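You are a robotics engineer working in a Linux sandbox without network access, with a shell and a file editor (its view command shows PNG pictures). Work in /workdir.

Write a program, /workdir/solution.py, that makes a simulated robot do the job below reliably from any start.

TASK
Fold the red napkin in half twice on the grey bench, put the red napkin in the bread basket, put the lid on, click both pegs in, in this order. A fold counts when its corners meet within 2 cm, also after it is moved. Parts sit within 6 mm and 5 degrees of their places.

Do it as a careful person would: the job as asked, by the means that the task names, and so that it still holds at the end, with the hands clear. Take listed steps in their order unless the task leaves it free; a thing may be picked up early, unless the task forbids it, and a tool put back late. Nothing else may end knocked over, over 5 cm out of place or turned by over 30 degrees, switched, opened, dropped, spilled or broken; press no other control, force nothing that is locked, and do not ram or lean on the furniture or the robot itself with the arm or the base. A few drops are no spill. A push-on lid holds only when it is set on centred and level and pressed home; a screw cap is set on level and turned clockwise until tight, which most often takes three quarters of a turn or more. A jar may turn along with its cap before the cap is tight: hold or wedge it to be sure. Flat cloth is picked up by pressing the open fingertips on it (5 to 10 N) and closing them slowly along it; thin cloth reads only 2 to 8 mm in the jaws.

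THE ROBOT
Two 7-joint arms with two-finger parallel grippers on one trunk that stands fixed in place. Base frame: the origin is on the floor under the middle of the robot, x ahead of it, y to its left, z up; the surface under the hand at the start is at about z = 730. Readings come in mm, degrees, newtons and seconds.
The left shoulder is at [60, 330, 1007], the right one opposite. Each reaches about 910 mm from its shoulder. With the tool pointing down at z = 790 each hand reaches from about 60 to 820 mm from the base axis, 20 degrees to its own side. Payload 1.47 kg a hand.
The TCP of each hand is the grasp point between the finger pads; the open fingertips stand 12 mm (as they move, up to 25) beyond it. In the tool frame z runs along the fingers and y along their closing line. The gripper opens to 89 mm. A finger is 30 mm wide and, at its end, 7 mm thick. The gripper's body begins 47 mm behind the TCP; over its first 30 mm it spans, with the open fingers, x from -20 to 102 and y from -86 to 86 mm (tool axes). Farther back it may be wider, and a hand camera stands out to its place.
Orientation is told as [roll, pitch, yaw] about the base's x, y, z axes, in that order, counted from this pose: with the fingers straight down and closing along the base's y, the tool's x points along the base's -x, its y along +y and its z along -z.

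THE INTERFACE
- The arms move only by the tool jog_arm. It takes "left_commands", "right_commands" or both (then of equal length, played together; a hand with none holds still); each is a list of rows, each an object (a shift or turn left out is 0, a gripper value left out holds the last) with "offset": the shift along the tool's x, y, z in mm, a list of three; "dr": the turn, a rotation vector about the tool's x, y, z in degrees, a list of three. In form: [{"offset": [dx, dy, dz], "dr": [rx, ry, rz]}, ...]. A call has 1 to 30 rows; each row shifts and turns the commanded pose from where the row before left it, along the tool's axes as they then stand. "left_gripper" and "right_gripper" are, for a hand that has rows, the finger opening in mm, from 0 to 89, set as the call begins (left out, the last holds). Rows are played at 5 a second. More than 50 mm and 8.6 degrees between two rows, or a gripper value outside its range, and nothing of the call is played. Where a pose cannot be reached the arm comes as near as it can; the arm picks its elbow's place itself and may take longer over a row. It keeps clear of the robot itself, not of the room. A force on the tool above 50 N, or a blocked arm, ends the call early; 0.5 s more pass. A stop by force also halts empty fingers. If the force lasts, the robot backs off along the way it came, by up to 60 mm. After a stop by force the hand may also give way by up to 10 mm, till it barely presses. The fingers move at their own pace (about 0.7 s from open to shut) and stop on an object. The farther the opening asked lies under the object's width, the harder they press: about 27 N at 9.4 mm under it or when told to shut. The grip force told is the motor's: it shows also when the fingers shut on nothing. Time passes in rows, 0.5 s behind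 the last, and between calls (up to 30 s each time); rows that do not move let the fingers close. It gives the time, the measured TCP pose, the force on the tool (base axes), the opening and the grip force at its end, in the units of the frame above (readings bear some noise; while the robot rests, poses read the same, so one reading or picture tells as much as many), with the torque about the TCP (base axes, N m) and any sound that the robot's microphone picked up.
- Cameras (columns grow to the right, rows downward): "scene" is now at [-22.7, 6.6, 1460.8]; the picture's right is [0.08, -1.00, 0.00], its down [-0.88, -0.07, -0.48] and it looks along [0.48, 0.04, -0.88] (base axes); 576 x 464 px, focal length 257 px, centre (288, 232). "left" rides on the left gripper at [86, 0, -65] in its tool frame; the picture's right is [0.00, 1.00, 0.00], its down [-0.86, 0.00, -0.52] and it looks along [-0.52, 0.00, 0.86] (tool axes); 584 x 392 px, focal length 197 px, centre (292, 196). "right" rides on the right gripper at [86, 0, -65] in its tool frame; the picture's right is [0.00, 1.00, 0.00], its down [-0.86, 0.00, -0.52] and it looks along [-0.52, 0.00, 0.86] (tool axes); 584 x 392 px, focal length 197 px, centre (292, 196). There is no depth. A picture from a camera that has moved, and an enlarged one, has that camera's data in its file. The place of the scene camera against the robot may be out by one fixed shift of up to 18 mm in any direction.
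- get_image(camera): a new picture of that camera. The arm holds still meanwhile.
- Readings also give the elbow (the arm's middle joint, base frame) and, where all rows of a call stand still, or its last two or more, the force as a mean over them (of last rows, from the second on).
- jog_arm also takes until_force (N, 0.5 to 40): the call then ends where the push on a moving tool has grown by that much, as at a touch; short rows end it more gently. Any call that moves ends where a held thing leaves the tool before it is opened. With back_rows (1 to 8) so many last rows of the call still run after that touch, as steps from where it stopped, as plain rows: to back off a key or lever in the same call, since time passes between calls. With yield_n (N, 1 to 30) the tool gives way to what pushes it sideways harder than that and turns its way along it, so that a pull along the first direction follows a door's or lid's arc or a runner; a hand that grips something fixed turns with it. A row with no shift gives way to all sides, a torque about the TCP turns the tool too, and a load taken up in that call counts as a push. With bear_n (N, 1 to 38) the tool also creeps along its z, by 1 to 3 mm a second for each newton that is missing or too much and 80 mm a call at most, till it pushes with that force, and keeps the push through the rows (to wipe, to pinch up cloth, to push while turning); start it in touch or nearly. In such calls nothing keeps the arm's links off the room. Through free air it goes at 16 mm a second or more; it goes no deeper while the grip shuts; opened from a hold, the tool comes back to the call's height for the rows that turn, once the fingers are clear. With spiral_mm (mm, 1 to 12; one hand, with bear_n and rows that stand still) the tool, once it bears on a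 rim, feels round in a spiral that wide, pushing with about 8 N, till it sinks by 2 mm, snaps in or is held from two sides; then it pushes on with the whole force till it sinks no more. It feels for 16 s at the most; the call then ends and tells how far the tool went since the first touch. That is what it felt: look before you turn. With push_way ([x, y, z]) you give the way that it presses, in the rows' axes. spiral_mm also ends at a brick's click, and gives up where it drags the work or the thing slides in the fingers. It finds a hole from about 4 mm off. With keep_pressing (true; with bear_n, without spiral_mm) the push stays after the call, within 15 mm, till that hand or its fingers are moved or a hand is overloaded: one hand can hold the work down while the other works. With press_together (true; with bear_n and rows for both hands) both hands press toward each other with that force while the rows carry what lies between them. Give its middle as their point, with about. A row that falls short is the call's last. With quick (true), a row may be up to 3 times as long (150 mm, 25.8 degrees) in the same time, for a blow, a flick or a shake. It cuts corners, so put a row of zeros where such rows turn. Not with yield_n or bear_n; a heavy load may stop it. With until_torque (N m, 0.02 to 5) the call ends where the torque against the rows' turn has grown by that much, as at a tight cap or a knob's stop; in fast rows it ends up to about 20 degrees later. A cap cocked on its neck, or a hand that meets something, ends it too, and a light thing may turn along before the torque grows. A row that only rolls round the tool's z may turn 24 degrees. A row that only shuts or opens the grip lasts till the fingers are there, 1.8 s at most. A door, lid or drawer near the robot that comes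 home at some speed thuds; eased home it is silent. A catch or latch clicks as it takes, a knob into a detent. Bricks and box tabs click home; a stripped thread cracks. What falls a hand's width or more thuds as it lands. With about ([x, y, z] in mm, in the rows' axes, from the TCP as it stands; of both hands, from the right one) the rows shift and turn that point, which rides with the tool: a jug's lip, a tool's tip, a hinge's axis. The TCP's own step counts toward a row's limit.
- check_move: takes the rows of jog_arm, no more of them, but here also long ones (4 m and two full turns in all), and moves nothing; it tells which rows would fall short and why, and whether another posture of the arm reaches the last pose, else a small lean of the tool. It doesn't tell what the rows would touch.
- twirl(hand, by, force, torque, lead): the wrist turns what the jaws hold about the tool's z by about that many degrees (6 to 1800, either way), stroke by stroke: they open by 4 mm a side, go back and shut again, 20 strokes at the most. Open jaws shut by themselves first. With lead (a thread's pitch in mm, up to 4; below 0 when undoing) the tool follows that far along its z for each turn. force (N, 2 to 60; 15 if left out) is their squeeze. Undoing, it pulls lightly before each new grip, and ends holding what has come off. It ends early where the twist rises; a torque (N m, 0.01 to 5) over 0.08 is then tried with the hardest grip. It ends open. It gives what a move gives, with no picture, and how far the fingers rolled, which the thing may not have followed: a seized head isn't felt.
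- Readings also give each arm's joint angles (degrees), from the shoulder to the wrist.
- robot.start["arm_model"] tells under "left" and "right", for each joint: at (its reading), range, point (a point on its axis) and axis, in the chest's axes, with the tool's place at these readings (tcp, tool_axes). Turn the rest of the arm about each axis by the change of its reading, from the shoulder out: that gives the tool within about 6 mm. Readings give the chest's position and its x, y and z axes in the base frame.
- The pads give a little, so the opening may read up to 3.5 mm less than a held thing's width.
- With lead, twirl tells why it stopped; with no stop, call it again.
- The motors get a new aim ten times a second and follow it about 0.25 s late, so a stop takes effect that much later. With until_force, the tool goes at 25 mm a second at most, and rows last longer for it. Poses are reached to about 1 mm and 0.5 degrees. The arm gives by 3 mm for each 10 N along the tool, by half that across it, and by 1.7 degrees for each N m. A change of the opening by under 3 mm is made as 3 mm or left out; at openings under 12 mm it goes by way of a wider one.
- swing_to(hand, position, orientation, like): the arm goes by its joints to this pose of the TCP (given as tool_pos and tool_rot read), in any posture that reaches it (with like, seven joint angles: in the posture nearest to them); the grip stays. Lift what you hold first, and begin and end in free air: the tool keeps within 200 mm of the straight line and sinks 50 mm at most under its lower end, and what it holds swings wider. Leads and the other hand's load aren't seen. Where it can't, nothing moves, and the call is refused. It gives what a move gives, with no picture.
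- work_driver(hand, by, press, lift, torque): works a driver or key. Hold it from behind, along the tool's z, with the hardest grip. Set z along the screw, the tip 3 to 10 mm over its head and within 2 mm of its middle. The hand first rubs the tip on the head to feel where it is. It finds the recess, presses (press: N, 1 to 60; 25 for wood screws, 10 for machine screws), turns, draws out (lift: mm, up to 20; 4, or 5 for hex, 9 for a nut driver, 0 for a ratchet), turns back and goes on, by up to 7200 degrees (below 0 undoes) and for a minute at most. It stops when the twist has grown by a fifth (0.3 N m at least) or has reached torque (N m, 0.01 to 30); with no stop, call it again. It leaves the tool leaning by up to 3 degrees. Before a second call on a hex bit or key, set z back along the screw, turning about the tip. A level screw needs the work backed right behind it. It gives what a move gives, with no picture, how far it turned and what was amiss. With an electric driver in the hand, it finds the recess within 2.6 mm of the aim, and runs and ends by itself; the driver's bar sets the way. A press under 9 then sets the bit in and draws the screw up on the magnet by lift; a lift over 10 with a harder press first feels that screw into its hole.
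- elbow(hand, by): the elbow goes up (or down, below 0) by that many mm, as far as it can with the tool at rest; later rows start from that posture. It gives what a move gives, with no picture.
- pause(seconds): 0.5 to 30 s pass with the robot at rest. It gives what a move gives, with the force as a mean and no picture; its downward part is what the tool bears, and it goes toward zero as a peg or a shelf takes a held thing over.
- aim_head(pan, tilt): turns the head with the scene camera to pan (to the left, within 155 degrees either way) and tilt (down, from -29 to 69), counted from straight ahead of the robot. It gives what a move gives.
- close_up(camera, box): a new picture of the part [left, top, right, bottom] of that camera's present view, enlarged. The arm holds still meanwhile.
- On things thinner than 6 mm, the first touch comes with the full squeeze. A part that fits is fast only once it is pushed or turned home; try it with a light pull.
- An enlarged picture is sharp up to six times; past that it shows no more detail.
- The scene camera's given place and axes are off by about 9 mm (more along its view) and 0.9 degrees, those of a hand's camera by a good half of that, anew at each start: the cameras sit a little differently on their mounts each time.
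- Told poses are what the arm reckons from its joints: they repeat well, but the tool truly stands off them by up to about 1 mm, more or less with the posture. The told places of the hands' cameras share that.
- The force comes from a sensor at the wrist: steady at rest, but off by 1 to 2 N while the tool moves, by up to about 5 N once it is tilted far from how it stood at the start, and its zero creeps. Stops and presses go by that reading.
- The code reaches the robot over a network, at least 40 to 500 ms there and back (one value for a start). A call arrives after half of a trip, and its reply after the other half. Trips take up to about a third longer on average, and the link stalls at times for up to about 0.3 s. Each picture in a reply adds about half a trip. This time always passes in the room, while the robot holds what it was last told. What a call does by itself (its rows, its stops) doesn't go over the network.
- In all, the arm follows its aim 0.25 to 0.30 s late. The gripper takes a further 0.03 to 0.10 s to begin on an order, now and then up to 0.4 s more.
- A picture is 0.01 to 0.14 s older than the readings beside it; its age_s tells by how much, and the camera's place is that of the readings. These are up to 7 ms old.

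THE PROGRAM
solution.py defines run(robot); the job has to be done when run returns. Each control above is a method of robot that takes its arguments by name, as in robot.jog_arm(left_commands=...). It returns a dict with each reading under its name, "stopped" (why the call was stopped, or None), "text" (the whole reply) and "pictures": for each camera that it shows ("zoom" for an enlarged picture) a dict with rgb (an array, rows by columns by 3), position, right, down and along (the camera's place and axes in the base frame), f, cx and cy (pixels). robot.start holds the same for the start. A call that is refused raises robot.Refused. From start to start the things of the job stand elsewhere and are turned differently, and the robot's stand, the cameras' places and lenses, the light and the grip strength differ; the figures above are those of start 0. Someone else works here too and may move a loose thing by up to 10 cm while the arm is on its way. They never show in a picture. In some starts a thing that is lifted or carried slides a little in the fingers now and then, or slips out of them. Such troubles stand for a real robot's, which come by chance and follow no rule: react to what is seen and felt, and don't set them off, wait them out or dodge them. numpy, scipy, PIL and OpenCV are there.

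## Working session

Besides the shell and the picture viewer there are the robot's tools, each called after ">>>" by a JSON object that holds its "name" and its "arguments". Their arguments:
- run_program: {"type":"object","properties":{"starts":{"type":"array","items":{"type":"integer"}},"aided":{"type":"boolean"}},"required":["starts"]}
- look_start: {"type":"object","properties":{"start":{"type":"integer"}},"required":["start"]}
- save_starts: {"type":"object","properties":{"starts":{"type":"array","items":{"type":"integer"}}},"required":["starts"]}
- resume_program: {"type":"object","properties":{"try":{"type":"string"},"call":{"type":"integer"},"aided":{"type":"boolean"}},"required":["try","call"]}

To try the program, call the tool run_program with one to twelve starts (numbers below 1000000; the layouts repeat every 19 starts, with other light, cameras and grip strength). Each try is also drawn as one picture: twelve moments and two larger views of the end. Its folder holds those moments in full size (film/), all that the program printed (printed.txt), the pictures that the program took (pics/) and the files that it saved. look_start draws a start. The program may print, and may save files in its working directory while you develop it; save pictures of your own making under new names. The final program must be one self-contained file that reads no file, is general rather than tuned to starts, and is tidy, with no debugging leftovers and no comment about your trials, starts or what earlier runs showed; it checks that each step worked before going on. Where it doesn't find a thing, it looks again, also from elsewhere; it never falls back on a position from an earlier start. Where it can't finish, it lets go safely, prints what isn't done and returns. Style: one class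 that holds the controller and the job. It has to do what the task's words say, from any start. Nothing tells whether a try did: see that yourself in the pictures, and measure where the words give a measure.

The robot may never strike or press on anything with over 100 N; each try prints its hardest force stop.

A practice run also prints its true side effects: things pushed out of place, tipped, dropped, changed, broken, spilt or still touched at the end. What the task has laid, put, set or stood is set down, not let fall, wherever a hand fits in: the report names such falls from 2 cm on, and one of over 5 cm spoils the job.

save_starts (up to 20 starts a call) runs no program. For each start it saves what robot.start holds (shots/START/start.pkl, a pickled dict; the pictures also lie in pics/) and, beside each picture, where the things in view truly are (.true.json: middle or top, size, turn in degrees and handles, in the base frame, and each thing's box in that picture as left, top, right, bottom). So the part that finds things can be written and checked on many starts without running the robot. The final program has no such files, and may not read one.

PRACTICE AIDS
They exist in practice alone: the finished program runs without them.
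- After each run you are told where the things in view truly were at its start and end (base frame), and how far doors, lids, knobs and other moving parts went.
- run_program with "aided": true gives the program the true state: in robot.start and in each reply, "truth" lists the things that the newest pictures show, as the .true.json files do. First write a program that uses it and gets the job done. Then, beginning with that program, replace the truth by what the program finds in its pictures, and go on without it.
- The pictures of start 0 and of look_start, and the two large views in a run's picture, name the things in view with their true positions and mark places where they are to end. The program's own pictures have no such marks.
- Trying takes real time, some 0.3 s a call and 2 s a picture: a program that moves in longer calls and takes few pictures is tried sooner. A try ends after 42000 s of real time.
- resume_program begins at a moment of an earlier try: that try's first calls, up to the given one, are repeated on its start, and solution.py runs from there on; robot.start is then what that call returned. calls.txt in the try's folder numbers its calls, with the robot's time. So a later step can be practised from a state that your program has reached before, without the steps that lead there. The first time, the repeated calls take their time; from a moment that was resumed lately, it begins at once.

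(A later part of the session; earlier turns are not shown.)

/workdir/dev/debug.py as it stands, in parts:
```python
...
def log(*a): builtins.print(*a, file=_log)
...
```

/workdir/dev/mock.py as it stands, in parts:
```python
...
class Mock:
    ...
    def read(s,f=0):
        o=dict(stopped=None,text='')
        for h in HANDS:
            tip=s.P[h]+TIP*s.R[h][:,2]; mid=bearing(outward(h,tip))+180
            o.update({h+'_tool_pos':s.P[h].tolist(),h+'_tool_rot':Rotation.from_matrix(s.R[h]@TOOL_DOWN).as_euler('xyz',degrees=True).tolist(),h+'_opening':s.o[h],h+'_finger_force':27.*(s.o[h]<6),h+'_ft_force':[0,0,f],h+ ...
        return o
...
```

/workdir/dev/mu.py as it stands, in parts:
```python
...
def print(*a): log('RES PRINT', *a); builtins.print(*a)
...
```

```bash
cd /workdir; cat src/b_things.py src/c_cloth.py
```

```text
# ---------------------------------------------------------------- finding the rigid things

def colours(image, seen):
    """Masks of the job's materials on a map, judged against the grey of the bench."""
    smooth = cv2.GaussianBlur(image, (0, 0), .8)
    light = smooth.max(2)
    plain = cv2.morphologyEx(light, cv2.MORPH_GRADIENT, disc(4)) < .2 * light
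    grey = smooth[seen & plain & (smooth.min(2) > .75 * light) & (light > 35)]
    tint = np.median(grey / grey.mean(1, keepdims=True), 0) if len(grey) > 200 else np.ones(3)
    r, g, b = np.moveaxis(smooth / tint, -1, 0)
    strength, hue = (r - b) / (r + g + b + 15), (g - b) / np.maximum(r - b, 1)
    return SimpleNamespace(
        strength=strength, hue=hue, red=r, redness=(r - g) / (r + g + 10),
        napkin=seen & (strength > .09) & (hue < .16),
        peg=seen & (strength > .2) & (hue > .17) & (hue < .33),
        wood=seen & (strength > .09) & (hue > .29) & (hue < .49),
        straw=seen & (strength > .055) & (hue >= .49))


def find_wall(views):
    """The x at which the bench ends at the brighter wall."""
    grid = make_grid((880, 0), (240, 560), 2.)
    rises = []
    for view in views:
        image, seen = top_view(view, grid)
        light = np.log(image.mean(2) + 10)
        light[~seen] = np.nan
        rise = light[3:] - light[:-3]
        rises.append(np.where(np.isfinite(rise).sum(1) > 60, np.nanmedian(np.c_[rise, np.zeros(len(rise))], 1), 0))
    rise = np.mean(rises, 0)
    if rise.max() < .08:
        return None
    first = int(np.argmax(rise > min(.6 * rise.max(), .15)))
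    return float(grid.origin[0] + grid.step * (first + rise[first:first + 4].argmax() + 1.5))


def find_weave(view, grid):
    """Middle and turn (by quarters) of the big woven squares that a picture shows."""
    image, seen = top_view(view, grid, 35.)
    straw = ndimage.gaussian_filter(colours(image, seen).straw.astype(float), 5 / grid.step) > .3
    found = []
    for blob in blobs(morph(ndimage.binary_fill_holes(straw), cv2.MORPH_OPEN, 30 / grid.step)):
        if blob.sum() * grid.step ** 2 > 170 ** 2:
            middle, sides, turn = cv2.minAreaRect(grid.xy[blob].astype(np.float32))
            found.append(SimpleNamespace(centre=at(middle), yaw=turn, whole=min(sides) > 225))
    return found


def find_holes(view, near, height, radius, reach):
    """Round holes in wood within reach of a point, at a known height, as (score, point), best first."""
    grid = make_grid(near, reach, .7)
    image, seen = top_view(view, grid, height)
    look = colours(image, seen)
    wood = morph(look.wood, cv2.MORPH_OPEN, 2).astype(np.float32)
    span = np.arange(-int((radius + 6) / grid.step), int((radius + 6) / grid.step) + 1) * grid.step
    distance = np.hypot(*np.meshgrid(span, span))

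    def ring(values, inner, outer):
        weight = np.clip(np.minimum(distance - inner, outer - distance) / grid.step + .5, 0, 1)
        return cv2.filter2D(values.astype(np.float32), -1, (weight / weight.sum()).astype(np.float32))

    red = np.log(look.red + 8)
    step = ring(red, radius, radius + 1.8) - ring(red, radius - 1.8, radius)
    score = ndimage.gaussian_filter(step, .7) * (ring(wood, radius + 1.5, radius + 5) > .55)
    peaks = np.argwhere((score == ndimage.maximum_filter(score, 21)) & (score > .1))
    found = []
    for i, j in peaks:
        patch = np.maximum(score[max(i - 2, 0):i + 3, max(j - 2, 0):j + 3] - .75 * score[i, j], 0)
        middle = vec(max(i - 2, 0), max(j - 2, 0)) + ndimage.center_of_mass(patch)
        found.append((float(score[i, j]), at(grid.origin + middle * grid.step, height)))
    return sorted(found, key=lambda hole: -hole[0])


def find_hole_pair(view, near, height, radius):
    """Middle and turn of the two peg holes of the lid or the basket."""
    holes = find_holes(view, near, height, radius, HOLE_OUT + 60)[:8]
    pairs = [(min(s, t), p, q) for k, (s, p) in enumerate(holes) for t, q in holes[:k]
             if abs(norm(p - q) - 2 * HOLE_OUT) < 4.5 and norm((p + q)[:2] / 2 - near[:2]) < 70]
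    if not pairs:
        return None
    _, p, q = max(pairs, key=lambda pair: pair[0])
    return SimpleNamespace(centre=at((p + q) / 2), yaw=bearing(p - q), holes=[p, q])


def find_knob(view, near, reach):
    """The middle of the lid's knob, if it shows within reach of a point."""
    grid = make_grid(near, reach + 110, 1.5)
    image, seen = top_view(view, grid, KNOB_MIDDLE)
    look = colours(image, seen)
    weave = ndimage.gaussian_filter((look.straw | ~seen).astype(float), 5 / grid.step) > .3
    inner = ndimage.distance_transform_edt(ndimage.binary_fill_holes(weave)) * grid.step > 60
    knobs = blobs(morph(look.wood & inner & (np.linalg.norm(grid.xy - near[:2], axis=-1) < reach), cv2.MORPH_OPEN, 7 / grid.step))
    return at(grid.xy[knobs[0]].mean(0), KNOB_MIDDLE) if knobs else None


def find_racks(view, grid, weaves):
    """Middle and turn of whatever, beside the lid and the basket, looks like the pale wooden peg rack."""
    look = colours(*top_view(view, grid, RACK_TOP))
    straw = ndimage.binary_fill_holes(look.straw & (look.strength > .08))
    for weave in weaves:
        straw &= weave_distance(grid.xy, weave) > 3
    racks = []
    for blob in blobs(morph(straw, cv2.MORPH_OPEN, 8 / grid.step)):
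        middle, (length, width), turn = cv2.minAreaRect(grid.xy[blob].astype(np.float32))
        if 75 < max(length, width) < 125 and 20 < min(length, width) < 55:
            racks.append(SimpleNamespace(centre=at(middle), yaw=turn + 90 * (width > length)))
    return racks


def find_napkin(view, grid):
    """Points of the napkin, wherever it lies."""
    red = morph(colours(*top_view(view, grid, 10.)).napkin, cv2.MORPH_CLOSE, 6 / grid.step)
    parts = blobs(morph(red, cv2.MORPH_OPEN, 5 / grid.step))
    return grid.xy[parts[0]][::5] if parts else np.zeros((0, 2))


def find_pegs(view, grid, level):
    """The pegs that lie on a level over the bench: middle, way from head to pin, and whether all of the peg shows."""
    look = colours(*top_view(view, grid, level + PEG_RADIUS))
    rim = (look.strength > .13) & (look.hue > .15) & (look.hue < .36)
    pegs = []
    for head in blobs(morph(look.peg, cv2.MORPH_OPEN, 4 / grid.step)):
        if not 130 < head.sum() * grid.step ** 2 < 1300:
            continue
        middle = grid.xy[head].mean(0)
        labels, _ = ndimage.label(head | (rim & (np.linalg.norm(grid.xy - middle, axis=-1) < 40)))
        points = grid.xy[labels == labels[head][0]]
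        way = np.linalg.eigh(np.cov(points.T))[1][:, 1]
        along = (points - points.mean(0)) @ way
        way, along = (way, along) if np.mean(along ** 3) > 0 else (-way, -along)
        low, high = np.percentile(along, [.5, 99.8])
        whole = abs(high - low - PEG_LENGTH) < 7
        centre = points.mean(0) + way * (low + high) / 2 if whole else middle
        pegs.append(SimpleNamespace(centre=at(centre, level + PEG_RADIUS), way=vec(*way, 0), whole=whole))
    return pegs


# ---------------------------------------------------------------- reading the napkin

def map_napkin(view, grid, height=2.):
    """The napkin as a picture shows it, or None: mask, outline (anticlockwise), and redness (1: a red check)."""
    image, seen = top_view(view, grid, height)
    look = colours(image, seen)
    peg = morph(morph(look.peg, cv2.MORPH_OPEN, 6 / grid.step), cv2.MORPH_DILATE, 3 / grid.step)
    red = morph(morph(look.napkin & ~peg, cv2.MORPH_CLOSE, 6 / grid.step), cv2.MORPH_OPEN, 3 / grid.step)
    parts = blobs(red)
    if not parts or parts[0].sum() * grid.step ** 2 < 60 ** 2:
        return None
    redness = look.redness / np.percentile(look.redness[parts[0]], 80)
    mask = parts[0] | (morph(parts[0], cv2.MORPH_DILATE, 6 / grid.step) & (redness > .17) & (look.hue < .42) & ~peg)
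    mask = ndimage.binary_fill_holes(morph(mask, cv2.MORPH_CLOSE, 5 / grid.step))
    border = max(cv2.findContours(mask.astype(np.uint8), cv2.RETR_EXTERNAL, cv2.CHAIN_APPROX_NONE)[0], key=len)
    line = ndimage.gaussian_filter1d(grid.origin + border[:, 0, ::-1] * grid.step, 2, axis=0, mode='wrap')
    line = line if cv2.contourArea(line.astype(np.float32), True) > 0 else line[::-1]
    way = np.r_[0, np.cumsum(np.linalg.norm(np.diff(line, axis=0), axis=1))]
    outline = np.column_stack([np.interp(np.arange(0, way[-1]), way, line[:, k]) for k in (0, 1)])
    return SimpleNamespace(grid=grid, mask=mask, redness=redness, outline=outline, area=mask.sum() * grid.step ** 2,
                           image=image, seen_from=view.place, centre=at(grid.xy[mask].mean(0)), whole=seen[morph(mask, cv2.MORPH_DILATE, 3)].all()
                           and not (mask[[0, -1]].any() or mask[:, [0, -1]].any()))


def bends(outline, span):
    """By how many degrees an outline turns at each point, judged over span to either side (above 0: outward)."""
    before, after = outline - np.roll(outline, span, 0), np.roll(outline, -span, 0) - outline
    return wrap(np.degrees(np.arctan2(after[:, 1], after[:, 0]) - np.arctan2(before[:, 1], before[:, 0])))


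def match_check(napkin, origin, way, side, offsets, turns, pattern):
    """Where a piece of the check pattern fits best near origin, its u along way and its v to that side.

    Gives the fit (1 at best), the origin and the way.
    """
    uv, wanted = pattern
    ways = np.array([heading(bearing(way) + turn)[:2] for turn in turns])
    frames = np.stack([ways, side * ways[:, ::-1] * (-1, 1)], 1)
    shifts = np.array([(u, v) for u in offsets[0] for v in offsets[1]])
    values = sample(napkin.grid, napkin.redness, origin[:2] + (shifts[:, None] + uv) @ frames[:, None])
    values -= values.mean(-1, keepdims=True)
    fit = values @ unit(wanted - wanted.mean()) / (np.linalg.norm(values, axis=-1) + 1e-6)
    turn, shift = np.unravel_index(fit.argmax(), fit.shape)
    return float(fit.max()), at(origin[:2] + shifts[shift] @ frames[turn]), vec(*ways[turn], 0)


def check_pattern(u_range, v_range, corner):
    """Points around the first red check at the napkin's edge or corner, with their redness."""
    u, v = np.meshgrid(np.arange(*u_range, 1.), np.arange(*v_range, 1.), indexing='ij')
    redness = np.where((u % CHECK >= CHECK - STRIPE) | (v % CHECK >= CHECK - STRIPE), .3, 1.)
    redness[(v < 0) | (corner & (u < 0))] = .12
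    redness = ndimage.gaussian_filter(redness, 1.5, mode='nearest')
    return np.column_stack([u[::2, ::2].ravel(), v[::2, ::2].ravel()]) + .5, redness[::2, ::2].ravel()


def cream_sign(napkin, origin, way, inward):
    """Above 0 if a cream stripe runs along the edge outside the red check at origin."""
    line = origin + np.arange(5, 25, 2.)[:, None] * way
    band, bench, stripe = (vec(*(np.median(sample(napkin.grid, napkin.image[..., channel], line + depth * inward))
                                 for channel in range(3))) for depth in (-4, -12, 31))
    return float((band - bench) @ (stripe - bench) / max(norm(stripe - bench) ** 2, 1) - .42)


def find_corners(napkin):
    """The napkin's own corners that lie flat on the bare bench, best first.

    Each has its tip, the ways of its two edges and whether these are cream.
    """
    outline, pattern = napkin.outline, check_pattern((-5, 46), (-5, 46), True)
    bend = bends(outline, 24)
    corners = []
    for k in np.flatnonzero((bend == ndimage.maximum_filter1d(bend, 41, mode='wrap')) & (bend > 55) & (bend < 125)):
        tip = outline[k]
        middle = unit(outline[(k + 24) % len(outline)] - tip) + unit(outline[k - 24] - tip)
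        fit, origin, way = match_check(napkin, tip, heading(bearing(middle) - 45), 1, [np.arange(-6, 8, 1.5)] * 2,
                                       range(-15, 16, 3), pattern)
        ways = [way, across(way)]
        cream = [cream_sign(napkin, origin, ways[j], ways[1 - j]) > 0 for j in (0, 1)]
        tip = origin - STRIPE * (cream[0] * ways[1] + cream[1] * ways[0])
        corners.append(SimpleNamespace(fit=fit, tip=tip, origin=origin, ways=ways, cream=cream))
    return sorted(corners, key=lambda corner: -corner.fit)


def follow_edge(napkin, corner, j):
    """The checks along one edge of a corner, as far as that edge lies open.

    Each has its origin, a point on the edge, the ways along and inward, and how flat the napkin lies there (1 at best).
    """
    side, rim, inner = 1 - 2 * j, check_pattern((-14, 42), (-10, 22), False), check_pattern((-10, 38), (6, 66), False)
    origin, way, checks = corner.origin, corner.ways[j], []
    for _ in range(9):
        fit, origin, way = match_check(napkin, origin + CHECK * way, way, side, (np.arange(-9, 3.1, 1.5), np.arange(-9, 9.1, 1.5)),
                                       range(-30, 31, 5), rim)
        inward = side * across(way)
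        if fit < .6 or sample(napkin.grid, napkin.mask.astype(float), [origin + 14 * way - 12 * inward])[0] > .5:
            break
        flat = match_check(napkin, origin, way, side, [np.arange(-3, 3.1, 1.5)] * 2, range(-12, 13, 3), inner)[0]
        point = origin + 14 * way - STRIPE * corner.cream[j] * inward
        checks.append(SimpleNamespace(origin=origin, point=point, way=way, inward=inward, flat=flat))
    return checks


def make_hold(place, way, inward=None, corner=False, beyond=0.):
    """A place to lift by, and the way from it along the held edge to the other hand.

    One on a true edge also has the way inward, and the length of the edge beyond it.
    """
    return SimpleNamespace(place=at(place), way=unit(at(way) - at((0, 0))), inward=inward, corner=corner, beyond=beyond)


def find_holds(napkin, side=(0, 0, 0)):
    """Pairs of places to lift the napkin by, each with its merit.

    Best are the corners of a whole edge, then a corner and a far point of its edge, then any two ends of the heap.
    Places toward side are preferred.
    """
    def by_corner(corner, j):
        return make_hold(corner.tip, corner.ways[j], corner.ways[1 - j], True)

    corners = [corner for corner in find_corners(napkin) if corner.fit > .76]
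    pairs = []
    for corner in corners:
        corner.edges = [follow_edge(napkin, corner, j) for j in (0, 1)]
        for j, checks in enumerate(corner.edges):
            for count, check in enumerate(checks, 1):
                merit = 12 + 7 * count - 2 * sum(other.flat < .45 for other in checks[:count]) + 110 * (min(check.flat, .65) - .5)
                far = make_hold(check.point, -check.way, check.inward, beyond=NAPKIN - (count + .4) * CHECK)
                pairs.append((merit + 40 * (corner.fit - .8), [by_corner(corner, j), far]))
    for k, a in enumerate(corners):
        for b in corners[:k]:
            ends = [[(norm(one.edges[j][-1].point - other.tip) if len(one.edges[j]) > 7 else 99,
                      -one.ways[j] @ (other.tip - one.tip), j) for j in (0, 1)] for one, other in ((a, b), (b, a))]
            joined, length = min(min(ends[0])[0], min(ends[1])[0]) < 45, norm(a.tip - b.tip)
            if length < NAPKIN + 12 and (joined or (sum(a.cream) + sum(b.cream)) % 2):
                i, j = (min(end, key=lambda edge: (edge[0] > 45, edge[1]))[2] for end in ends)
                whole = joined and max(len(a.edges[i]), len(b.edges[j])) == 9 and length > NAPKIN - 20
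                pairs.append((20 + 15 * joined + 60 * whole + 20 * (a.fit + b.fit), [by_corner(a, i), by_corner(b, j)]))
    outline = napkin.outline
    bend = bends(outline, 30)
    ends = [outline[k] + 24 * across(unit(outline[(k + 30) % len(outline)] - outline[k - 30]))[:2]
            for k in np.flatnonzero((bend == ndimage.maximum_filter1d(bend, 51, mode='wrap')) & (bend > 15))]
    for k, a in enumerate(ends):
        pairs += [(min(norm(a - b), 300) / 12, [make_hold(a, b - a), make_hold(b, a - b)]) for b in ends[:k]]
    return [(merit + ((a.place + b.place) / 2 - napkin.centre) @ side / 2, (a, b)) for merit, (a, b) in pairs
            if norm(a.place - b.place) > 105 + 20 * (a.corner + b.corner)]


def bounding_box(napkin, about):
    """The smallest rectangle around the napkin: its middle, the way of the side nearest to about, and the sizes along and across."""
    middle, sizes, turn = cv2.minAreaRect(napkin.outline.astype(np.float32))
    way = heading(about + wrap(turn - about, 90))
    return at(middle), way, sizes if abs(way @ heading(turn)) > .5 else sizes[::-1]


def find_middle_line(napkin, least):
    """If the napkin lies spread out: the line to fold it by, with an end for each hand and its way to the left.

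    The checks at each corner have to fit by least or better.
    A cream stripe runs along the other middle line; stripe tells how far to the left of it.
    The corners with one cream edge are limp. The line runs so that none of them ends at the bottom of the stack.
    """
    centre, ahead, _ = bounding_box(napkin, 0)
    quarter = lambda corner: (np.sign((corner.tip - centre) @ ahead), np.sign((corner.tip - centre) @ across(ahead)))
    corners = {quarter(corner): corner for corner in find_corners(napkin)[::-1] if corner.fit > least}
    if abs(bearing(ahead)) > 25 or len(corners) < 4 or napkin.area < .965 * NAPKIN ** 2 or any(
            abs(norm(a.tip - b.tip) - NAPKIN / 2 * norm(vec(*p) - q)) > 13 for p, a in corners.items() for q, b in corners.items()):
        return None
    edges = [(corner, j, follow_edge(napkin, corner, j)) for corner in corners.values() for j in (0, 1)]
    cream = sum((-(cream_sign(napkin, check.origin, check.way, check.inward) + .45) * check.inward
                 for _, _, checks in edges for check in checks), np.zeros(3))
    cream_end = sum(np.sign(cream @ way) * way for way in (ahead, across(ahead)))
    if (cream @ ahead) * (cream @ across(ahead)) < 0:
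        ahead = across(ahead)
    pattern, middles = check_pattern((-48, 42), (-6, 46), False), {hand: [] for hand in HANDS}
    for corner, j, checks in edges:
        if abs(corner.ways[j] @ ahead) > .7 and len(checks) >= 5:
            _, origin, way = match_check(napkin, checks[4].origin, checks[4].way, 1 - 2 * j,
                                         (np.arange(-3, 3.1, .5), np.arange(-3, 4.)), range(-4, 5), pattern)
            inward = (1 - 2 * j) * across(way)
            middle = origin - STRIPE * ((way @ cream_end < 0) * way + (inward @ cream_end < 0) * inward)
            middles[HANDS[int(inward @ across(ahead) > 0)]].append(middle)
    if any(not found or norm(found[0] - found[-1]) > 7 for found in middles.values()):
        return None
    ends = {hand: np.mean(found, 0) for hand, found in middles.items()}
    way = unit(ends['left'] - ends['right'])
    return SimpleNamespace(ends=ends, way=way, stripe=-np.sign(cream_end @ way) * STRIPE / 2)


def find_stripe(napkin, place, way):
    """How far to the left of place the nearest cream stripe lies that runs along way."""
    offsets = np.arange(-1.5 * CHECK, 1.5 * CHECK)
    points = place + offsets[:, None, None] * across(way) + np.arange(-6, 20, 2.)[:, None] * way
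    profile = sample(napkin.grid, napkin.redness, points).mean(1)
    return CHECK / (2 * np.pi) * float(np.angle(-profile @ np.exp(2j * np.pi * offsets / CHECK)))


def farthest(napkin, way):
    """The point of the napkin's outline that lies farthest that way."""
    return at(napkin.outline[np.argmax(napkin.outline @ way[:2])])


def box_corner(napkin, out):
    """The corner of the rectangle around the napkin that points along out."""
    centre, way, sizes = bounding_box(napkin, bearing(out) - 45)
    return centre + (sizes[0] / 2 - 3) * way + (sizes[1] / 2 - 3) * across(way)


def find_dog_ear(napkin):
    """If the napkin lies spread out but for a corner that is folded back: the way out to that corner."""
    _, ahead, sizes = bounding_box(napkin, 0)
    if napkin.area < .95 * NAPKIN ** 2 or max(sizes) > NAPKIN + 25:
        return None
    good = [corner.tip for corner in find_corners(napkin) if corner.fit > .74]
    outs = [heading(bearing(ahead) + turn) for turn in (45, 135, 225, 315)]
    ears = [out for out in outs if all(norm(box_corner(napkin, out) - tip) > 25 for tip in good)]
    return max(ears, key=lambda out: (box_corner(napkin, out) - farthest(napkin, out)) @ out, default=None)


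def corner_holds(napkin, out):
    """Both ways to lift the spread napkin by the corner that points along out and one next to it."""
    tip, pairs = box_corner(napkin, out), []
    for turn in (90, -90):
        other = box_corner(napkin, heading(bearing(out) + turn))
        inward = unit(napkin.centre - (tip + other) / 2)
        pairs.append((0, (make_hold(tip, other - tip, inward, True), make_hold(other, tip - other, inward, True))))
    return pairs


def edge_middle(napkin, centre, out):
    """Where the way out from centre crosses the napkin's outline."""
    u, v = ((napkin.outline - centre[:2]) @ way[:2] for way in (out, across(out)))
    return centre + np.median(u[(abs(v) < 30) & (u > 0)]) * out


def fold_miss(napkin, open_way, folds):
    """About how far the corners of a napkin that is folded so many times lie from each other.

    Its open corners point along open_way: to either side of it after one fold, and to its left after two.
    Layers that are out of line widen the outline, and the checks tell where the top layer's corner lies in it
    and whether its open edge lies flat.
    """
    centre, way, sizes = bounding_box(napkin, bearing(open_way))
    wanted = vec(NAPKIN / 2, NAPKIN / folds)
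    if napkin.area < .86 * sizes[0] * sizes[1] or np.min(sizes - wanted) < -10:
        return np.inf
    pattern, crossing = check_pattern((6, 74), (6, 74), False), check_pattern((8, 54), (8, 54), False)
    misses, turns = [2 * norm(np.maximum(sizes - wanted - (5, 11 - 3 * folds), 0))], range(-9, 10, 3)
    for side in (1, -1)[:3 - folds]:
        corner, out = centre + (sizes[0] * way + side * sizes[1] * across(way)) / 2, unit(way + side * across(way))
        fit, origin, inward = match_check(napkin, corner, -way, side, [np.arange(-3, 26, 1.5)] * 2, turns, pattern)
        hem = [match_check(napkin, origin + k * CHECK * side * across(inward), inward, side, [np.arange(-9, 9.1, 1.5)] * 2, turns, crossing)[0]
               for k in range(4)]
        if fit < .86 or min(hem) < .8:
            return np.inf
        misses += [norm(origin - corner) - 4, (corner - farthest(napkin, out)) @ out - 3]
    return max(misses)
```

```bash
cd /workdir; cat build.sh; echo ------; cat dev/debug.py; echo ------; cat dev/mb.py; echo ------; cat dev/mc.py; echo ------; cat dev/m6.py; echo -----; cat dev/mu.py; echo ----; cat dev/ed.py; cat res.sh lg.sh
```

```text
#!/bin/sh
cd /workdir; cat src/*.py dev/debug.py "$@" > solution.py; python3 -c "import ast;ast.parse(open('solution.py').read())"
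------


import os, builtins, time, pickle, traceback, glob
_log = open('log.txt', 'a', buffering=1)
np.set_printoptions(suppress=True, linewidth=200, precision=1)
def log(*a): builtins.print(*a, file=_log)
class Proxy:
    def __init__(s, robot): s.r = robot; s.start = robot.start; s.Refused = robot.Refused; s.n = 0; s.t = 0; s.truth = robot.start.get('truth'); s.job = None
    def __getattr__(s, name):
        f = getattr(s.r, name)
        def call(**kw):
            import sys
            fr = sys._getframe(1); names = []
            while fr and len(names) < 7:
                if fr.f_code.co_name not in ('_hd', '_pl', '_mv', '_pt', 'p', '_sm', '_cu', '_sp', 'jog', 'move', 'go', 'run', 'attempt', '_pic', '_ch', '_pi', '_vn', '_hg', '_wk', 'work', 'both', 'main', '<module>', '<dictcomp>', '<listcomp>', '<lambda>') and fr.f_code.co_filename.endswith('solution.py'): names.append(fr.f_code.co_name)
                fr = fr.f_back
            t = time.time(); o = f(**kw); s.n += 1; s.t = o.get('time_s', s.t)
            if o.get('truth'): s.truth = o['truth']
            txt = f"#{s.n} {s.t:.1f} r{time.time()-t:.1f} {'/'.join(names[::-1][-4:])} {name[:4]} " + ' '.join(f'{k}={v if not isinstance(v, list) or "commands" not in k else len(v)}'.replace('_commands', '').replace('_gripper', 'G') for k, v in kw.items())
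            for h in HANDS:
                if h + '_commands' in kw or kw.get('hand') == h:
                    R = Rotation.from_euler('xyz', o[h + '_tool_rot'], degrees=True).as_matrix() @ TOOL_DOWN; y, l = yaw_and_lean(R)
                    txt += f"\n      {h[0]} {np.array(o[h+'_tool_pos'])+TIP*R[:,2]} y{y:.0f} l{l[:2].round()} F{o[h+'_ft_force']}{o[h+'_torque'] if 'bear_n' in kw else ''} o{o[h+'_opening']}/{o[h+'_finger_force']:.0f} J{np.round(o[h+'_joint angles']).astype(int).tolist()}"
            if name not in ('close_up', 'get_image'):
                for l in o['text'].split('\n'):
                    if l and not l.startswith(('time_s', 'left_', 'right_', 'chest', 'head', 'left joints allow', 'right joints allow')): txt += '\n      > ' + l[:260]
            else:
                s.last = o
            log(txt)
            return o
        return call
def mark(job, tag):
    d = {k: v for k, v in vars(job).items() if k not in ('robot', 'state', '_view')}
    pickle.dump(d, open(f'state_{tag}.pkl', 'wb')); log('MARK', tag, 'call', job.robot.n, 't', job.robot.t)
def restore(job, path):
    vars(job).update(pickle.load(open(path, 'rb')))
    if 'left_tool_pos' not in job.state: job.state.update(job.robot.pause(seconds=.5))
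def start_no(): return int(os.getcwd().split('start')[-1].split('_')[0])
def truth(job, name):
    return [t for t in job.robot.truth or [] if t['name'] == name and 'centre' in t]
def run(robot):
    job = Job(Proxy(robot))
    try: main(job)
    except Exception as e:
        log(traceback.format_exc()); builtins.print('ERR', str(e)[:80])

_looks = []
def keep(job, tag, view=None, **more):
    """save the newest picture with truth"""
    view = view or job._view; t = [t for t in job.robot.truth or [] if t['name'] == 'red napkin']; t = t[0] if t else None
    v = SimpleNamespace(**vars(view)); v.rgb = cv2.imencode('.png', view.rgb[:, :, ::-1])[1]
    _looks.append(dict(tag=tag, view=v, truth=t, call=job.robot.n, t=job.robot.t, zone=job.zone, **more)); pickle.dump(_looks, open('looks.pkl', 'wb'))
    if t:
        Q = np.array(t['own_corners']); d = lambda a, b: int(norm(Q[a] - Q[b]))
        log('RES', tag, 'call', job.robot.n, 't', round(job.robot.t), 'sides', d(0, 1), d(1, 2), d(2, 3), d(3, 0), 'diag', d(0, 2), d(1, 3), 'open', t['lies_open'], 'top', t['top_z'] - 730)
    else: log('RES', tag, 'call', job.robot.n, 't', round(job.robot.t))
_picture = Job.picture
def _pic(job, *a, **k):
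    job._view = _picture(job, *a, **k); return job._view
Job.picture = _pic
_choose = Job.choose_holds
def _ch(job, *a):
    g, way = _choose(job, *a)
    if g is None: log('RES NO HOLDS'); return g, way
    poses = g.poses; log('RES holds', g.askew, way, [(p.tip[:2].round(), round(p.yaw), p.lean[:2].round()) for p in poses.values()])
    if _looks: _looks[-1]['spots'] = list(poses.values()); pickle.dump(_looks, open('looks.pkl', 'wb'))
    return g, way
Job.choose_holds = _ch

def own(job):
    job.robot.get_image(camera='scene'); t = truth(job, 'red napkin')
    return np.array(t[0]['own_corners']) if t else None
def where(job, tag):
    Q = own(job)
    if Q is not None:
        t = truth(job, 'red napkin')[0]
        log('RES', tag, (Q - [0, 0, 730]).astype(int).tolist(), 'max', int(spatial.distance.pdist(Q).max()), 'open', t['lies_open'], 'top', t['top_z'] - 730, 'op', job.opening('left'), job.opening('right'))
    return Q

_pinch = Job.pinch
def _pi(job, poses, *a):
    try: _pinch(job, poses, *a)
    finally:
        log('RES op', [job.opening(h) for h in poses])
        if getattr(job, 'verbose', 0): where(job, 'pinched'); tips(job, 'pinched', list(poses))
Job.pinch = _pi

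_tips = []
def tips(job, tag, hands=('right',)):
    for h in hands:
        L = job.lens[h]; (u, v), f = L.centre, L.f
        rgb = job.robot.close_up(camera=h, box=[int(u - .5 * f), int(v - .1 * f), int(u + .5 * f), int(v + .57 * f)])['pictures']['zoom']['rgb']
        im = np.ascontiguousarray(np.asarray(rgb)[:, :, ::-1]); cv2.putText(im, f'{tag} {h[0]} {job.opening(h)}', (4, 22), 0, .8, (0, 255, 255), 2)
        _tips.append(im); cv2.imwrite('tip_%02d.png' % len(_tips), im)
------
T0 = time.time()
def print(*a): log('RES PRINT', *a); builtins.print(*a)
class Enough(Exception): pass
JOB = None
def true_err(folds):
    t = truth(JOB, 'red napkin')
    if not t: return -1
    D = spatial.distance.squareform(spatial.distance.pdist(np.array(t[0]['own_corners'])))
    return np.sort(D, 1)[:, 1].max() if folds == 1 else D.max()
_fold_miss = fold_miss
def fold_miss(napkin, way, folds):
    m = _fold_miss(napkin, way, folds); kind = 'stowed' if getattr(JOB, '_in', 0) else ('half', 'quarter')[folds - 1]
    keep(JOB, kind, basket=JOB.basket, way=way); mark(JOB, kind + str(JOB.robot.n))
    log('RES ===', kind, 'true', int(true_err(folds)), 'seen', round(min(m, 99))); return m
_stowed = Job.stowed_miss
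def _sm(job):
    job._in = 1
    try: return _stowed(job)
    finally: job._in = 0
Job.stowed_miss = _sm
_curl = Job.curl
def _cu(job, nap, out):
    t = truth(job, 'red napkin'); mark(job, 'flat%d' % job.robot.n); h = _curl(job, nap, out); keep(job, 'curl', out=out)
    if t:
        Q = np.array(t[0]['own_corners']); k = int(np.argmax(Q @ out)); log('RES === curl', 'c%d' % k, 'true', int(Q[k, 2] - 730), 'seen', round(h))
    return h
Job.curl = _cu
_view_napkin = Job.view_napkin
def _vn(job):
    if time.time() - T0 > (LIMIT + 10 * (job.folds > 0)) * 60: raise Enough()
    nap = _view_napkin(job); keep(job, 'p%d' % job.passes + {'spread': '', None: 's'}[job.last] if not job.folds else 'f%d' % job.folds); return nap
Job.view_napkin = _vn
_spread = Job.spread
def _sp(job, nap, *a, **k):
    if k.get('top_only') or 'flip' in k: log('RES', 'TOP' if k.get('top_only') else 'FLIP' if k['flip'] else 'EAR')
    return _spread(job, nap, *a, **k)
Job.spread = _sp
_hanging = Job.hanging
def _hg(job):
    where(job, 'hanging'); _hanging(job)
Job.hanging = _hg
_move = Job.move
def _mv(job, *a, **k):
    import sys
    name = sys._getframe(1).f_code.co_name; r = _move(job, *a, **k)
    if name == 'scoop' and k == {'settle': 1}:
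        tips(job, 'scoop'); log('RES === scoop', job.opening('right'), 'err', int(spatial.distance.pdist(own(job)).max()))
    return r
Job.move = _mv
_go = Job.go
def stage(job, tag):
    Q = own(job)
    if Q is None: return
    D = Q - job.basket.centre
    log('RES === moved', tag, int(spatial.distance.pdist(Q).max())); log('STAGE', tag, 'u', (D @ job.entry).round().tolist(), 'v', (D @ across(job.entry)).round().tolist(), 'z', D[:, 2].round().tolist())
def _pl(job, *a, **k):
    import sys
    name = sys._getframe(1).f_code.co_name
    if name != 'put_napkin': return _go(job, *a, **k)
    way = a[0]['right']
    if len(way) != 6:
        _go(job, *a, **k); stage(job, 'ready'); return
    if start_no() % 2: way[4] = shifted(way[4], -27 * job.entry)
    for tag, part in (('in', way[:4]), ('far' if start_no() % 2 == 0 else 'near', way[4:5]), ('down', way[5:])):
        _go(job, {'right': part}, **k); stage(job, tag)
Job.go = _pl
_work = Job.work
def _wk(job, *a):
    ok = _work(job, *a); mark(job, 'part%d' % job.robot.n); log('RES part', ok, 'min', round((time.time() - T0) / 60))
    if ONLY_NAPKIN: raise Enough()
    return ok
Job.work = _wk

def slack(job, tag, origin, way):
    Q = own(job) - origin; u, v = Q @ way, Q @ across(way)
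    pick = lambda limp, side: next((k for k in range(4) if k % 2 == limp and v[k] * side > 0), 0)
    T, B = (pick(0, 1), pick(1, -1)), (pick(1, 1), pick(0, -1))
    log('RES ===', tag, 'T', int(340 - v[T[0]] + v[T[1]]), int((v[T[0]] + v[T[1]]) / 2), 'B', int(340 - v[B[0]] + v[B[1]]), int((v[B[0]] + v[B[1]]) / 2),
        'top', truth(job, 'red napkin')[0]['top_z'] - 730, 'u', u[list(T + B)].astype(int).tolist())
------
_hold = Job.hold
def _hd(job, hands, *a, **k):
    import sys
    f = sys._getframe(1)
    if f.f_code.co_name != 'fold_again': return _hold(job, hands, *a, **k)
    fold, way = f.f_locals['fold'] + f.f_locals['middle'], f.f_locals['way']
    slack(job, 'drawn', fold, way); tips(job, 'open', ['left'])
    r = _hold(job, hands, *a, **k)
    tips(job, 'ridge', ['left']); log('RES === ridge', job.opening('right'), job.opening('left')); slack(job, 'shut', fold, way)
    return r
Job.hold = _hd
_off = Job.off_middle
def _om(job, place, way):
    o = _off(job, place, way); keep(job, 'middle', way=way, tip=place); Q = own(job)
    log('RES === middle %.1f' % o, 'true %.1f' % ((Q - place) @ across(way)).mean()); return o
Job.off_middle = _om
------
LIMIT, ONLY_NAPKIN = 72, False
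def main(job):
    global JOB
    JOB = job; job.run()
-----
T0, LIMIT = time.time(), 105
def print(*a): log('RES PRINT', *a); builtins.print(*a)
class Enough(Exception): pass
JOB = None
_fold_miss = fold_miss
def fold_miss(napkin, way, folds):
    m = _fold_miss(napkin, way, folds); kind = 'stowed' if getattr(JOB, '_in', 0) else ('half', 'quarter')[folds - 1]
    keep(JOB, kind, basket=JOB.basket, way=way, centre=napkin.centre); mark(JOB, kind + str(JOB.robot.n))
    log('RES ===', kind, 'seen', round(min(m, 99))); return m
_stowed = Job.stowed_miss
def _sm(job):
    job._in = 1
    try: return _stowed(job)
    finally: job._in = 0
Job.stowed_miss = _sm
_curl = Job.curl
def _cu(job, nap, out):
    mark(job, 'flat%d' % job.robot.n); h = _curl(job, nap, out); keep(job, 'curl', out=out, centre=nap.centre)
    log('RES === curl', 'seen', round(h)); return h
Job.curl = _cu
_view_napkin = Job.view_napkin
def _vn(job):
    if time.time() - T0 > (LIMIT + 10 * (job.folds > 0)) * 60: raise Enough()
    nap = _view_napkin(job)
    keep(job, 'p%d' % job.passes + {'spread': '', None: 's'}[job.last] if not job.folds else 'f%d' % job.folds, centre=nap.centre)
    log('RES area %.2f' % (nap.area / NAPKIN ** 2), 'min', round((time.time() - T0) / 60)); return nap
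Job.view_napkin = _vn
_spread = Job.spread
def _sp(job, nap, *a, **k):
    if k.get('top_only') or 'flip' in k: log('RES', 'TOP' if k.get('top_only') else 'FLIP' if k['flip'] else 'EAR')
    return _spread(job, nap, *a, **k)
Job.spread = _sp
_work = Job.work
def _wk(job, *a):
    ok = _work(job, *a); mark(job, 'part%d' % job.robot.n); log('RES part', ok, 'min', round((time.time() - T0) / 60))
    return ok
Job.work = _wk
def main(job):
    global JOB
    JOB = job; job.run()
----
def sub(path, old, new, count=1):
    s = open(path).read(); assert s.count(old) >= 1, (path, old[:60]); open(path, 'w').write(s.replace(old, new, count))
def cut(path, start, end, new):
    s = open(path).read(); i = s.index(start); j = s.index(end, i) if end else len(s); open(path, 'w').write(s[:i] + new + s[j:])
G, H, B, C, D, E, F, J = ['/workdir/src/' + n + '.py' for n in 'a_geometry a_hand b_things c_cloth d_control e_rigid f_cloth g_job'.split()]
#!/bin/bash
# res.sh RUN : one line a start
for d in runs/$1*; do echo -n "${d##*start}: "; grep "RES\|Error" $d/log.txt | grep -v "holds\|RES op\|cleared\|zone\|log(\|hanging\|RES half\|RES quarter\|RES stowed\|RES f[123]\|RES curl" | sed 's/RES //; s/call [0-9]* t [0-9]* sides.*open//; s/ top \([0-9]*\).0//; s/stopped in //; s/PRINT Trying again: /!/; s/=== //; s/call [0-9]* t [0-9]*//' | cut -c1-50 | tr -s ' ' | uniq | tr '\n' '|'; echo; done
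#!/bin/bash
# compact log: lg.sh DIR [from-pattern]
grep -v "^#[0-9]* [0-9.]* r[0-9.]* [a-z_/]* \(clos\|get_\)" $1/log.txt | sed 's/ J\[.*//; s/; the commanded pose.*//; s/stopped in row/row/; s/the force on the tool changed by as much as was asked/touch/; s/ r[0-9]*\.[0-9] / /; s/main\///; s/jog_ //; s/l\[ *-\?0\. *-\?0\.\] //' | tr -s ' ' | awk '/^ /{printf "%s", $0; next}{printf "\n%s", $0}' | cut -c1-${2:-230}
```

```bash
cd /workdir; python3 - <<'E'
import re,glob
for d in sorted(glob.glob('runs/131*')):
    L=[(float(m[1]),float(m[2])) for m in re.findall(r'^#(\d+) ([\d.]+) r([\d.]+)',open(d+'/log.txt').read(),re.M)]
    import numpy as np
    L=np.array(L); real=np.cumsum(L[:,1])/60
    out=[]
    for a in range(0,130,15):
        s=(real>=a)&(real<a+15)
        if s.sum()>3: out.append('%d'%(L[s,0].max()-L[s,0].min()))
    print(d[-4:],len(L),'robot s',int(L[-1,0]),'real min',int(real[-1]),'robot s per 15 min',' '.join(out))
E
./lg.sh runs/131_start1001 200 | grep -n "stand_peg\|put_back\|PRINT" | tail -32
```

```text
1000 444 robot s 1155 real min 106 robot s per 15 min 163 171 90 157 196 176 148 23
1001 503 robot s 1038 real min 66 robot s per 15 min 199 130 292 252 150
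1002 545 robot s 1235 real min 104 robot s per 15 min 214 152 85 154 190 196 220
1003 704 robot s 1317 real min 72 robot s per 15 min 222 147 152 369 411
1004 234 robot s 537 real min 38 robot s per 15 min 195 137 197
1005 344 robot s 742 real min 50 robot s per 15 min 189 104 350 89
1006 316 robot s 722 real min 53 robot s per 15 min 200 143 247 120
1007 470 robot s 931 real min 62 robot s per 15 min 197 112 286 289 36
1008 244 robot s 563 real min 46 robot s per 15 min 160 126 250 16
1009 271 robot s 687 real min 49 robot s per 15 min 208 148 272 34
1010 351 robot s 828 real min 69 robot s per 15 min 124 188 139 141 224
1011 447 robot s 1084 real min 105 robot s per 15 min 173 129 150 92 203 165 136
384:#413 856.8 click_peg/stand_peg/look/travel right=27 r [ 285.8 -352.1 873. ] y-73 F[0.7, 0.2, 0.0] o0.0/22 > heard: thud > stops so far: 3, the hardest at 67 N > row 25 (right hand): the held thing lef
385:RES PRINT Trying again: something slipped out of a hand
386:#414 858.1 recover/put_back/hold left=1 right=1 leftG=57.2 rightG=40.0 l [ 400.3 566. 1008.8] y-90 F[0.8, 0.7, -2.2] o57.2/0 r [ 285.7 -352.4 873. ] y-73 F[0.5, 0.3, -0.2] o40.0/0 > stops so far: 3, t
387:#415 860.1 recover/put_back left=3 right=3 l [ 400. 566.2 1068.9] y-90 F[0.6, 0.5, -2.2] o57.2/0 r [ 285.7 -353.3 932.1] y-73 F[0.6, 0.1, -0.2] o40.0/0 > stops so far: 3, the hardest at 67 N
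401:#438 907.4 stand_peg/fetch_peg/move_peg/take_peg right=5 until_force=8 r [ 315.9 -483.8 732.8] y103 l[-2. 1.] F[0.8, 0.1, 0.0] o36.9/0 > stops so far: 3, the hardest at 67 N
403:#440 910.4 stand_peg/fetch_peg/move_peg/travel right=12 r [ 306.1 -365.7 768.7] y137 l[-2. -0.] F[0.8, -0.2, -0.2] o0.0/22 > stops so far: 3, the hardest at 67 N > row 6 (right hand): the held thing l
404:RES PRINT Trying again: something slipped out of a hand
405:#441 911.6 recover/put_back/hold left=1 right=1 leftG=75.2 rightG=40.0 l [ 398.6 440.5 1011.2] y-90 F[0.5, 0.3, -1.7] o75.2/0 r [ 306. -365.8 768.7] y137 l[-2. 0.] F[0.8, -0.1, -0.3] o40.0/0 > stops s
406:#442 912.9 recover/put_back left=3 right=3 l [ 398.2 440.3 1071.2] y-90 F[0.4, 0.7, -2.3] o75.2/0 r [ 305.4 -365.5 829. ] y137 l[-2. 0.] F[0.5, 0.2, -0.4] o40.0/0 > stops so far: 3, the hardest at 67 
410:RES PRINT Trying again: the lid or the basket is not seen
411:#449 923.4 recover/put_back/hold left=1 right=1 leftG=89.0 rightG=58.0 l [ 480.1 170.5 1131.3] y-90 F[0.5, 0.7, -1.7] o88.8/0 r [ 479.5 -359.3 1129.8] y90 F[0.7, -0.2, -0.3] o58.0/0 > stops so far: 3,
412:#450 924.6 recover/put_back left=3 right=3 l [ 479.5 170.4 1191.3] y-90 F[0.3, 0.8, -2.2] o88.8/0 r [ 479.3 -359.4 1188.9] y90 F[0.7, 0.1, -0.2] o58.0/0 > stops so far: 3, the hardest at 67 N
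421:#465 955.8 stand_peg/fetch_peg/move_peg/take_peg right=5 until_force=8 r [ 338.1 -430.1 732.9] y-69 l[-2. 1.] F[0.7, 0.0, 0.0] o40.0/0 > stops so far: 3, the hardest at 67 N
423:#467 961.5 stand_peg/fetch_peg/move_peg/travel right=19 r [363.8 120.8 745.6] y-12 l[-1. -1.] F[0.6, 0.2, 0.3] o20.4/28 > stops so far: 3, the hardest at 67 N
424:#468 963.3 click_peg/stand_peg/fetch_peg/move_peg right=4 until_force=3 r [363.6 120.9 732.7] y-12 l[-1. -1.] F[0.6, 0.2, 0.4] o20.4/28 > stops so far: 3, the hardest at 67 N > row 4 (right hand): tou
426:#470 965.8 stand_peg/fetch_peg/move_peg/let_go right=4 r [362.8 120.3 792.8] y-12 l[-1. -1.] F[0.4, -0.2, -0.1] o41.2/0 > stops so far: 3, the hardest at 67 N
430:#475 982.4 stand_peg/fetch_peg/take_peg/travel left=16 leftG=26.0 l [393.9 111.1 759.6] y168 F[0.9, 0.3, -2.3] o26.4/0 > stops so far: 3, the hardest at 67 N
431:#476 984.2 click_peg/stand_peg/fetch_peg/take_peg left=5 until_force=8 l [395.1 112.2 731.7] y168 F[0.4, 0.7, -2.3] o26.4/0 > stops so far: 3, the hardest at 67 N
432:#477 985.2 stand_peg/fetch_peg/take_peg/hold left=1 leftG=0.0 l [395. 112.2 731.6] y168 F[0.4, 0.7, -2.3] o7.6/28 > stops so far: 3, the hardest at 67 N
433:#478 989.9 click_peg/stand_peg/hand_over/travel left=19 right=19 leftG=0.0 rightG=40.0 l [471.1 299.3 806.1] y-90 l[ -0. -45.] F[0.3, 0.9, -1.8] o7.6/28 r [466.9 244.7 875.6] y-180 l[-0. 45.] F[0.7, 0
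434:#479 991.1 click_peg/stand_peg/hand_over left=2 right=2 l [471.2 299.4 805.1] y-90 l[ 0. -45.] F[0.3, 1.0, -1.6] o7.6/28 r [468.2 269.9 846.4] y-180 l[ 0. 45.] F[0.7, 1.4, 0.8] o41.2/0 > stops so far:
435:#480 992.6 click_peg/stand_peg/hand_over right=4 until_force=6 r [468.6 285.8 832.2] y180 l[-0. 45.] F[0.6, 1.1, 0.4] o41.2/0 > stops so far: 3, the hardest at 67 N
436:#481 993.8 click_peg/stand_peg/hand_over/hold right=1 rightG=0.0 r [468.3 285.6 831.8] y-180 l[-0. 45.] F[0.6, 0.7, 0.6] o20.8/29 > stops so far: 3, the hardest at 67 N
437:#482 995.1 click_peg/stand_peg/hand_over/hold left=1 leftG=40.0 l [471.2 299.4 805.1] y-90 l[ 0. -45.] F[0.1, 1.1, -1.6] o39.2/0 > stops so far: 3, the hardest at 67 N
438:#483 996.5 click_peg/stand_peg/hand_over left=4 l [470.5 341.8 847.5] y-90 l[ -0. -45.] F[0.4, 1.1, -1.5] o39.2/0 > stops so far: 3, the hardest at 67 N
440:#485 1002.2 click_peg/stand_peg/look/travel right=12 r [396.6 122.2 873.8] y134 F[0.8, 0.1, -0.1] o20.8/28 > stops so far: 3, the hardest at 67 N
441:#487 1008.5 click_peg/stand_peg/look/travel right=27 r [518.6 -1.5 874.6] y-45 F[0.6, -0.1, -0.1] o20.8/28 > stops so far: 3, the hardest at 67 N
442:#489 1015.3 click_peg/stand_peg/travel right=30 r [455.4 62.6 811.9] y101 F[0.6, -0.1, -0.1] o20.4/28 > stops so far: 3, the hardest at 67 N
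443:#490 1017.5 click_peg/stand_peg right=7 until_force=10 r [456.3 63.7 793.1] y101 F[0.5, -0.1, -0.5] o20.4/28 > stops so far: 3, the hardest at 67 N > row 7 (right hand): touch
444:#491 1018.5 click_peg/stand_peg/let_go/hold right=1 rightG=40.0 r [456.4 63.7 793.2] y101 F[0.7, 0.1, 0.3] o39.6/0 > stops so far: 3, the hardest at 67 N
445:#492 1019.8 click_peg/stand_peg/let_go right=3 r [455.2 62.8 831.6] y101 F[0.9, 0.0, -0.2] o39.6/0 > stops so far: 3, the hardest at 67 N
459:RES PRINT The job is done.
```

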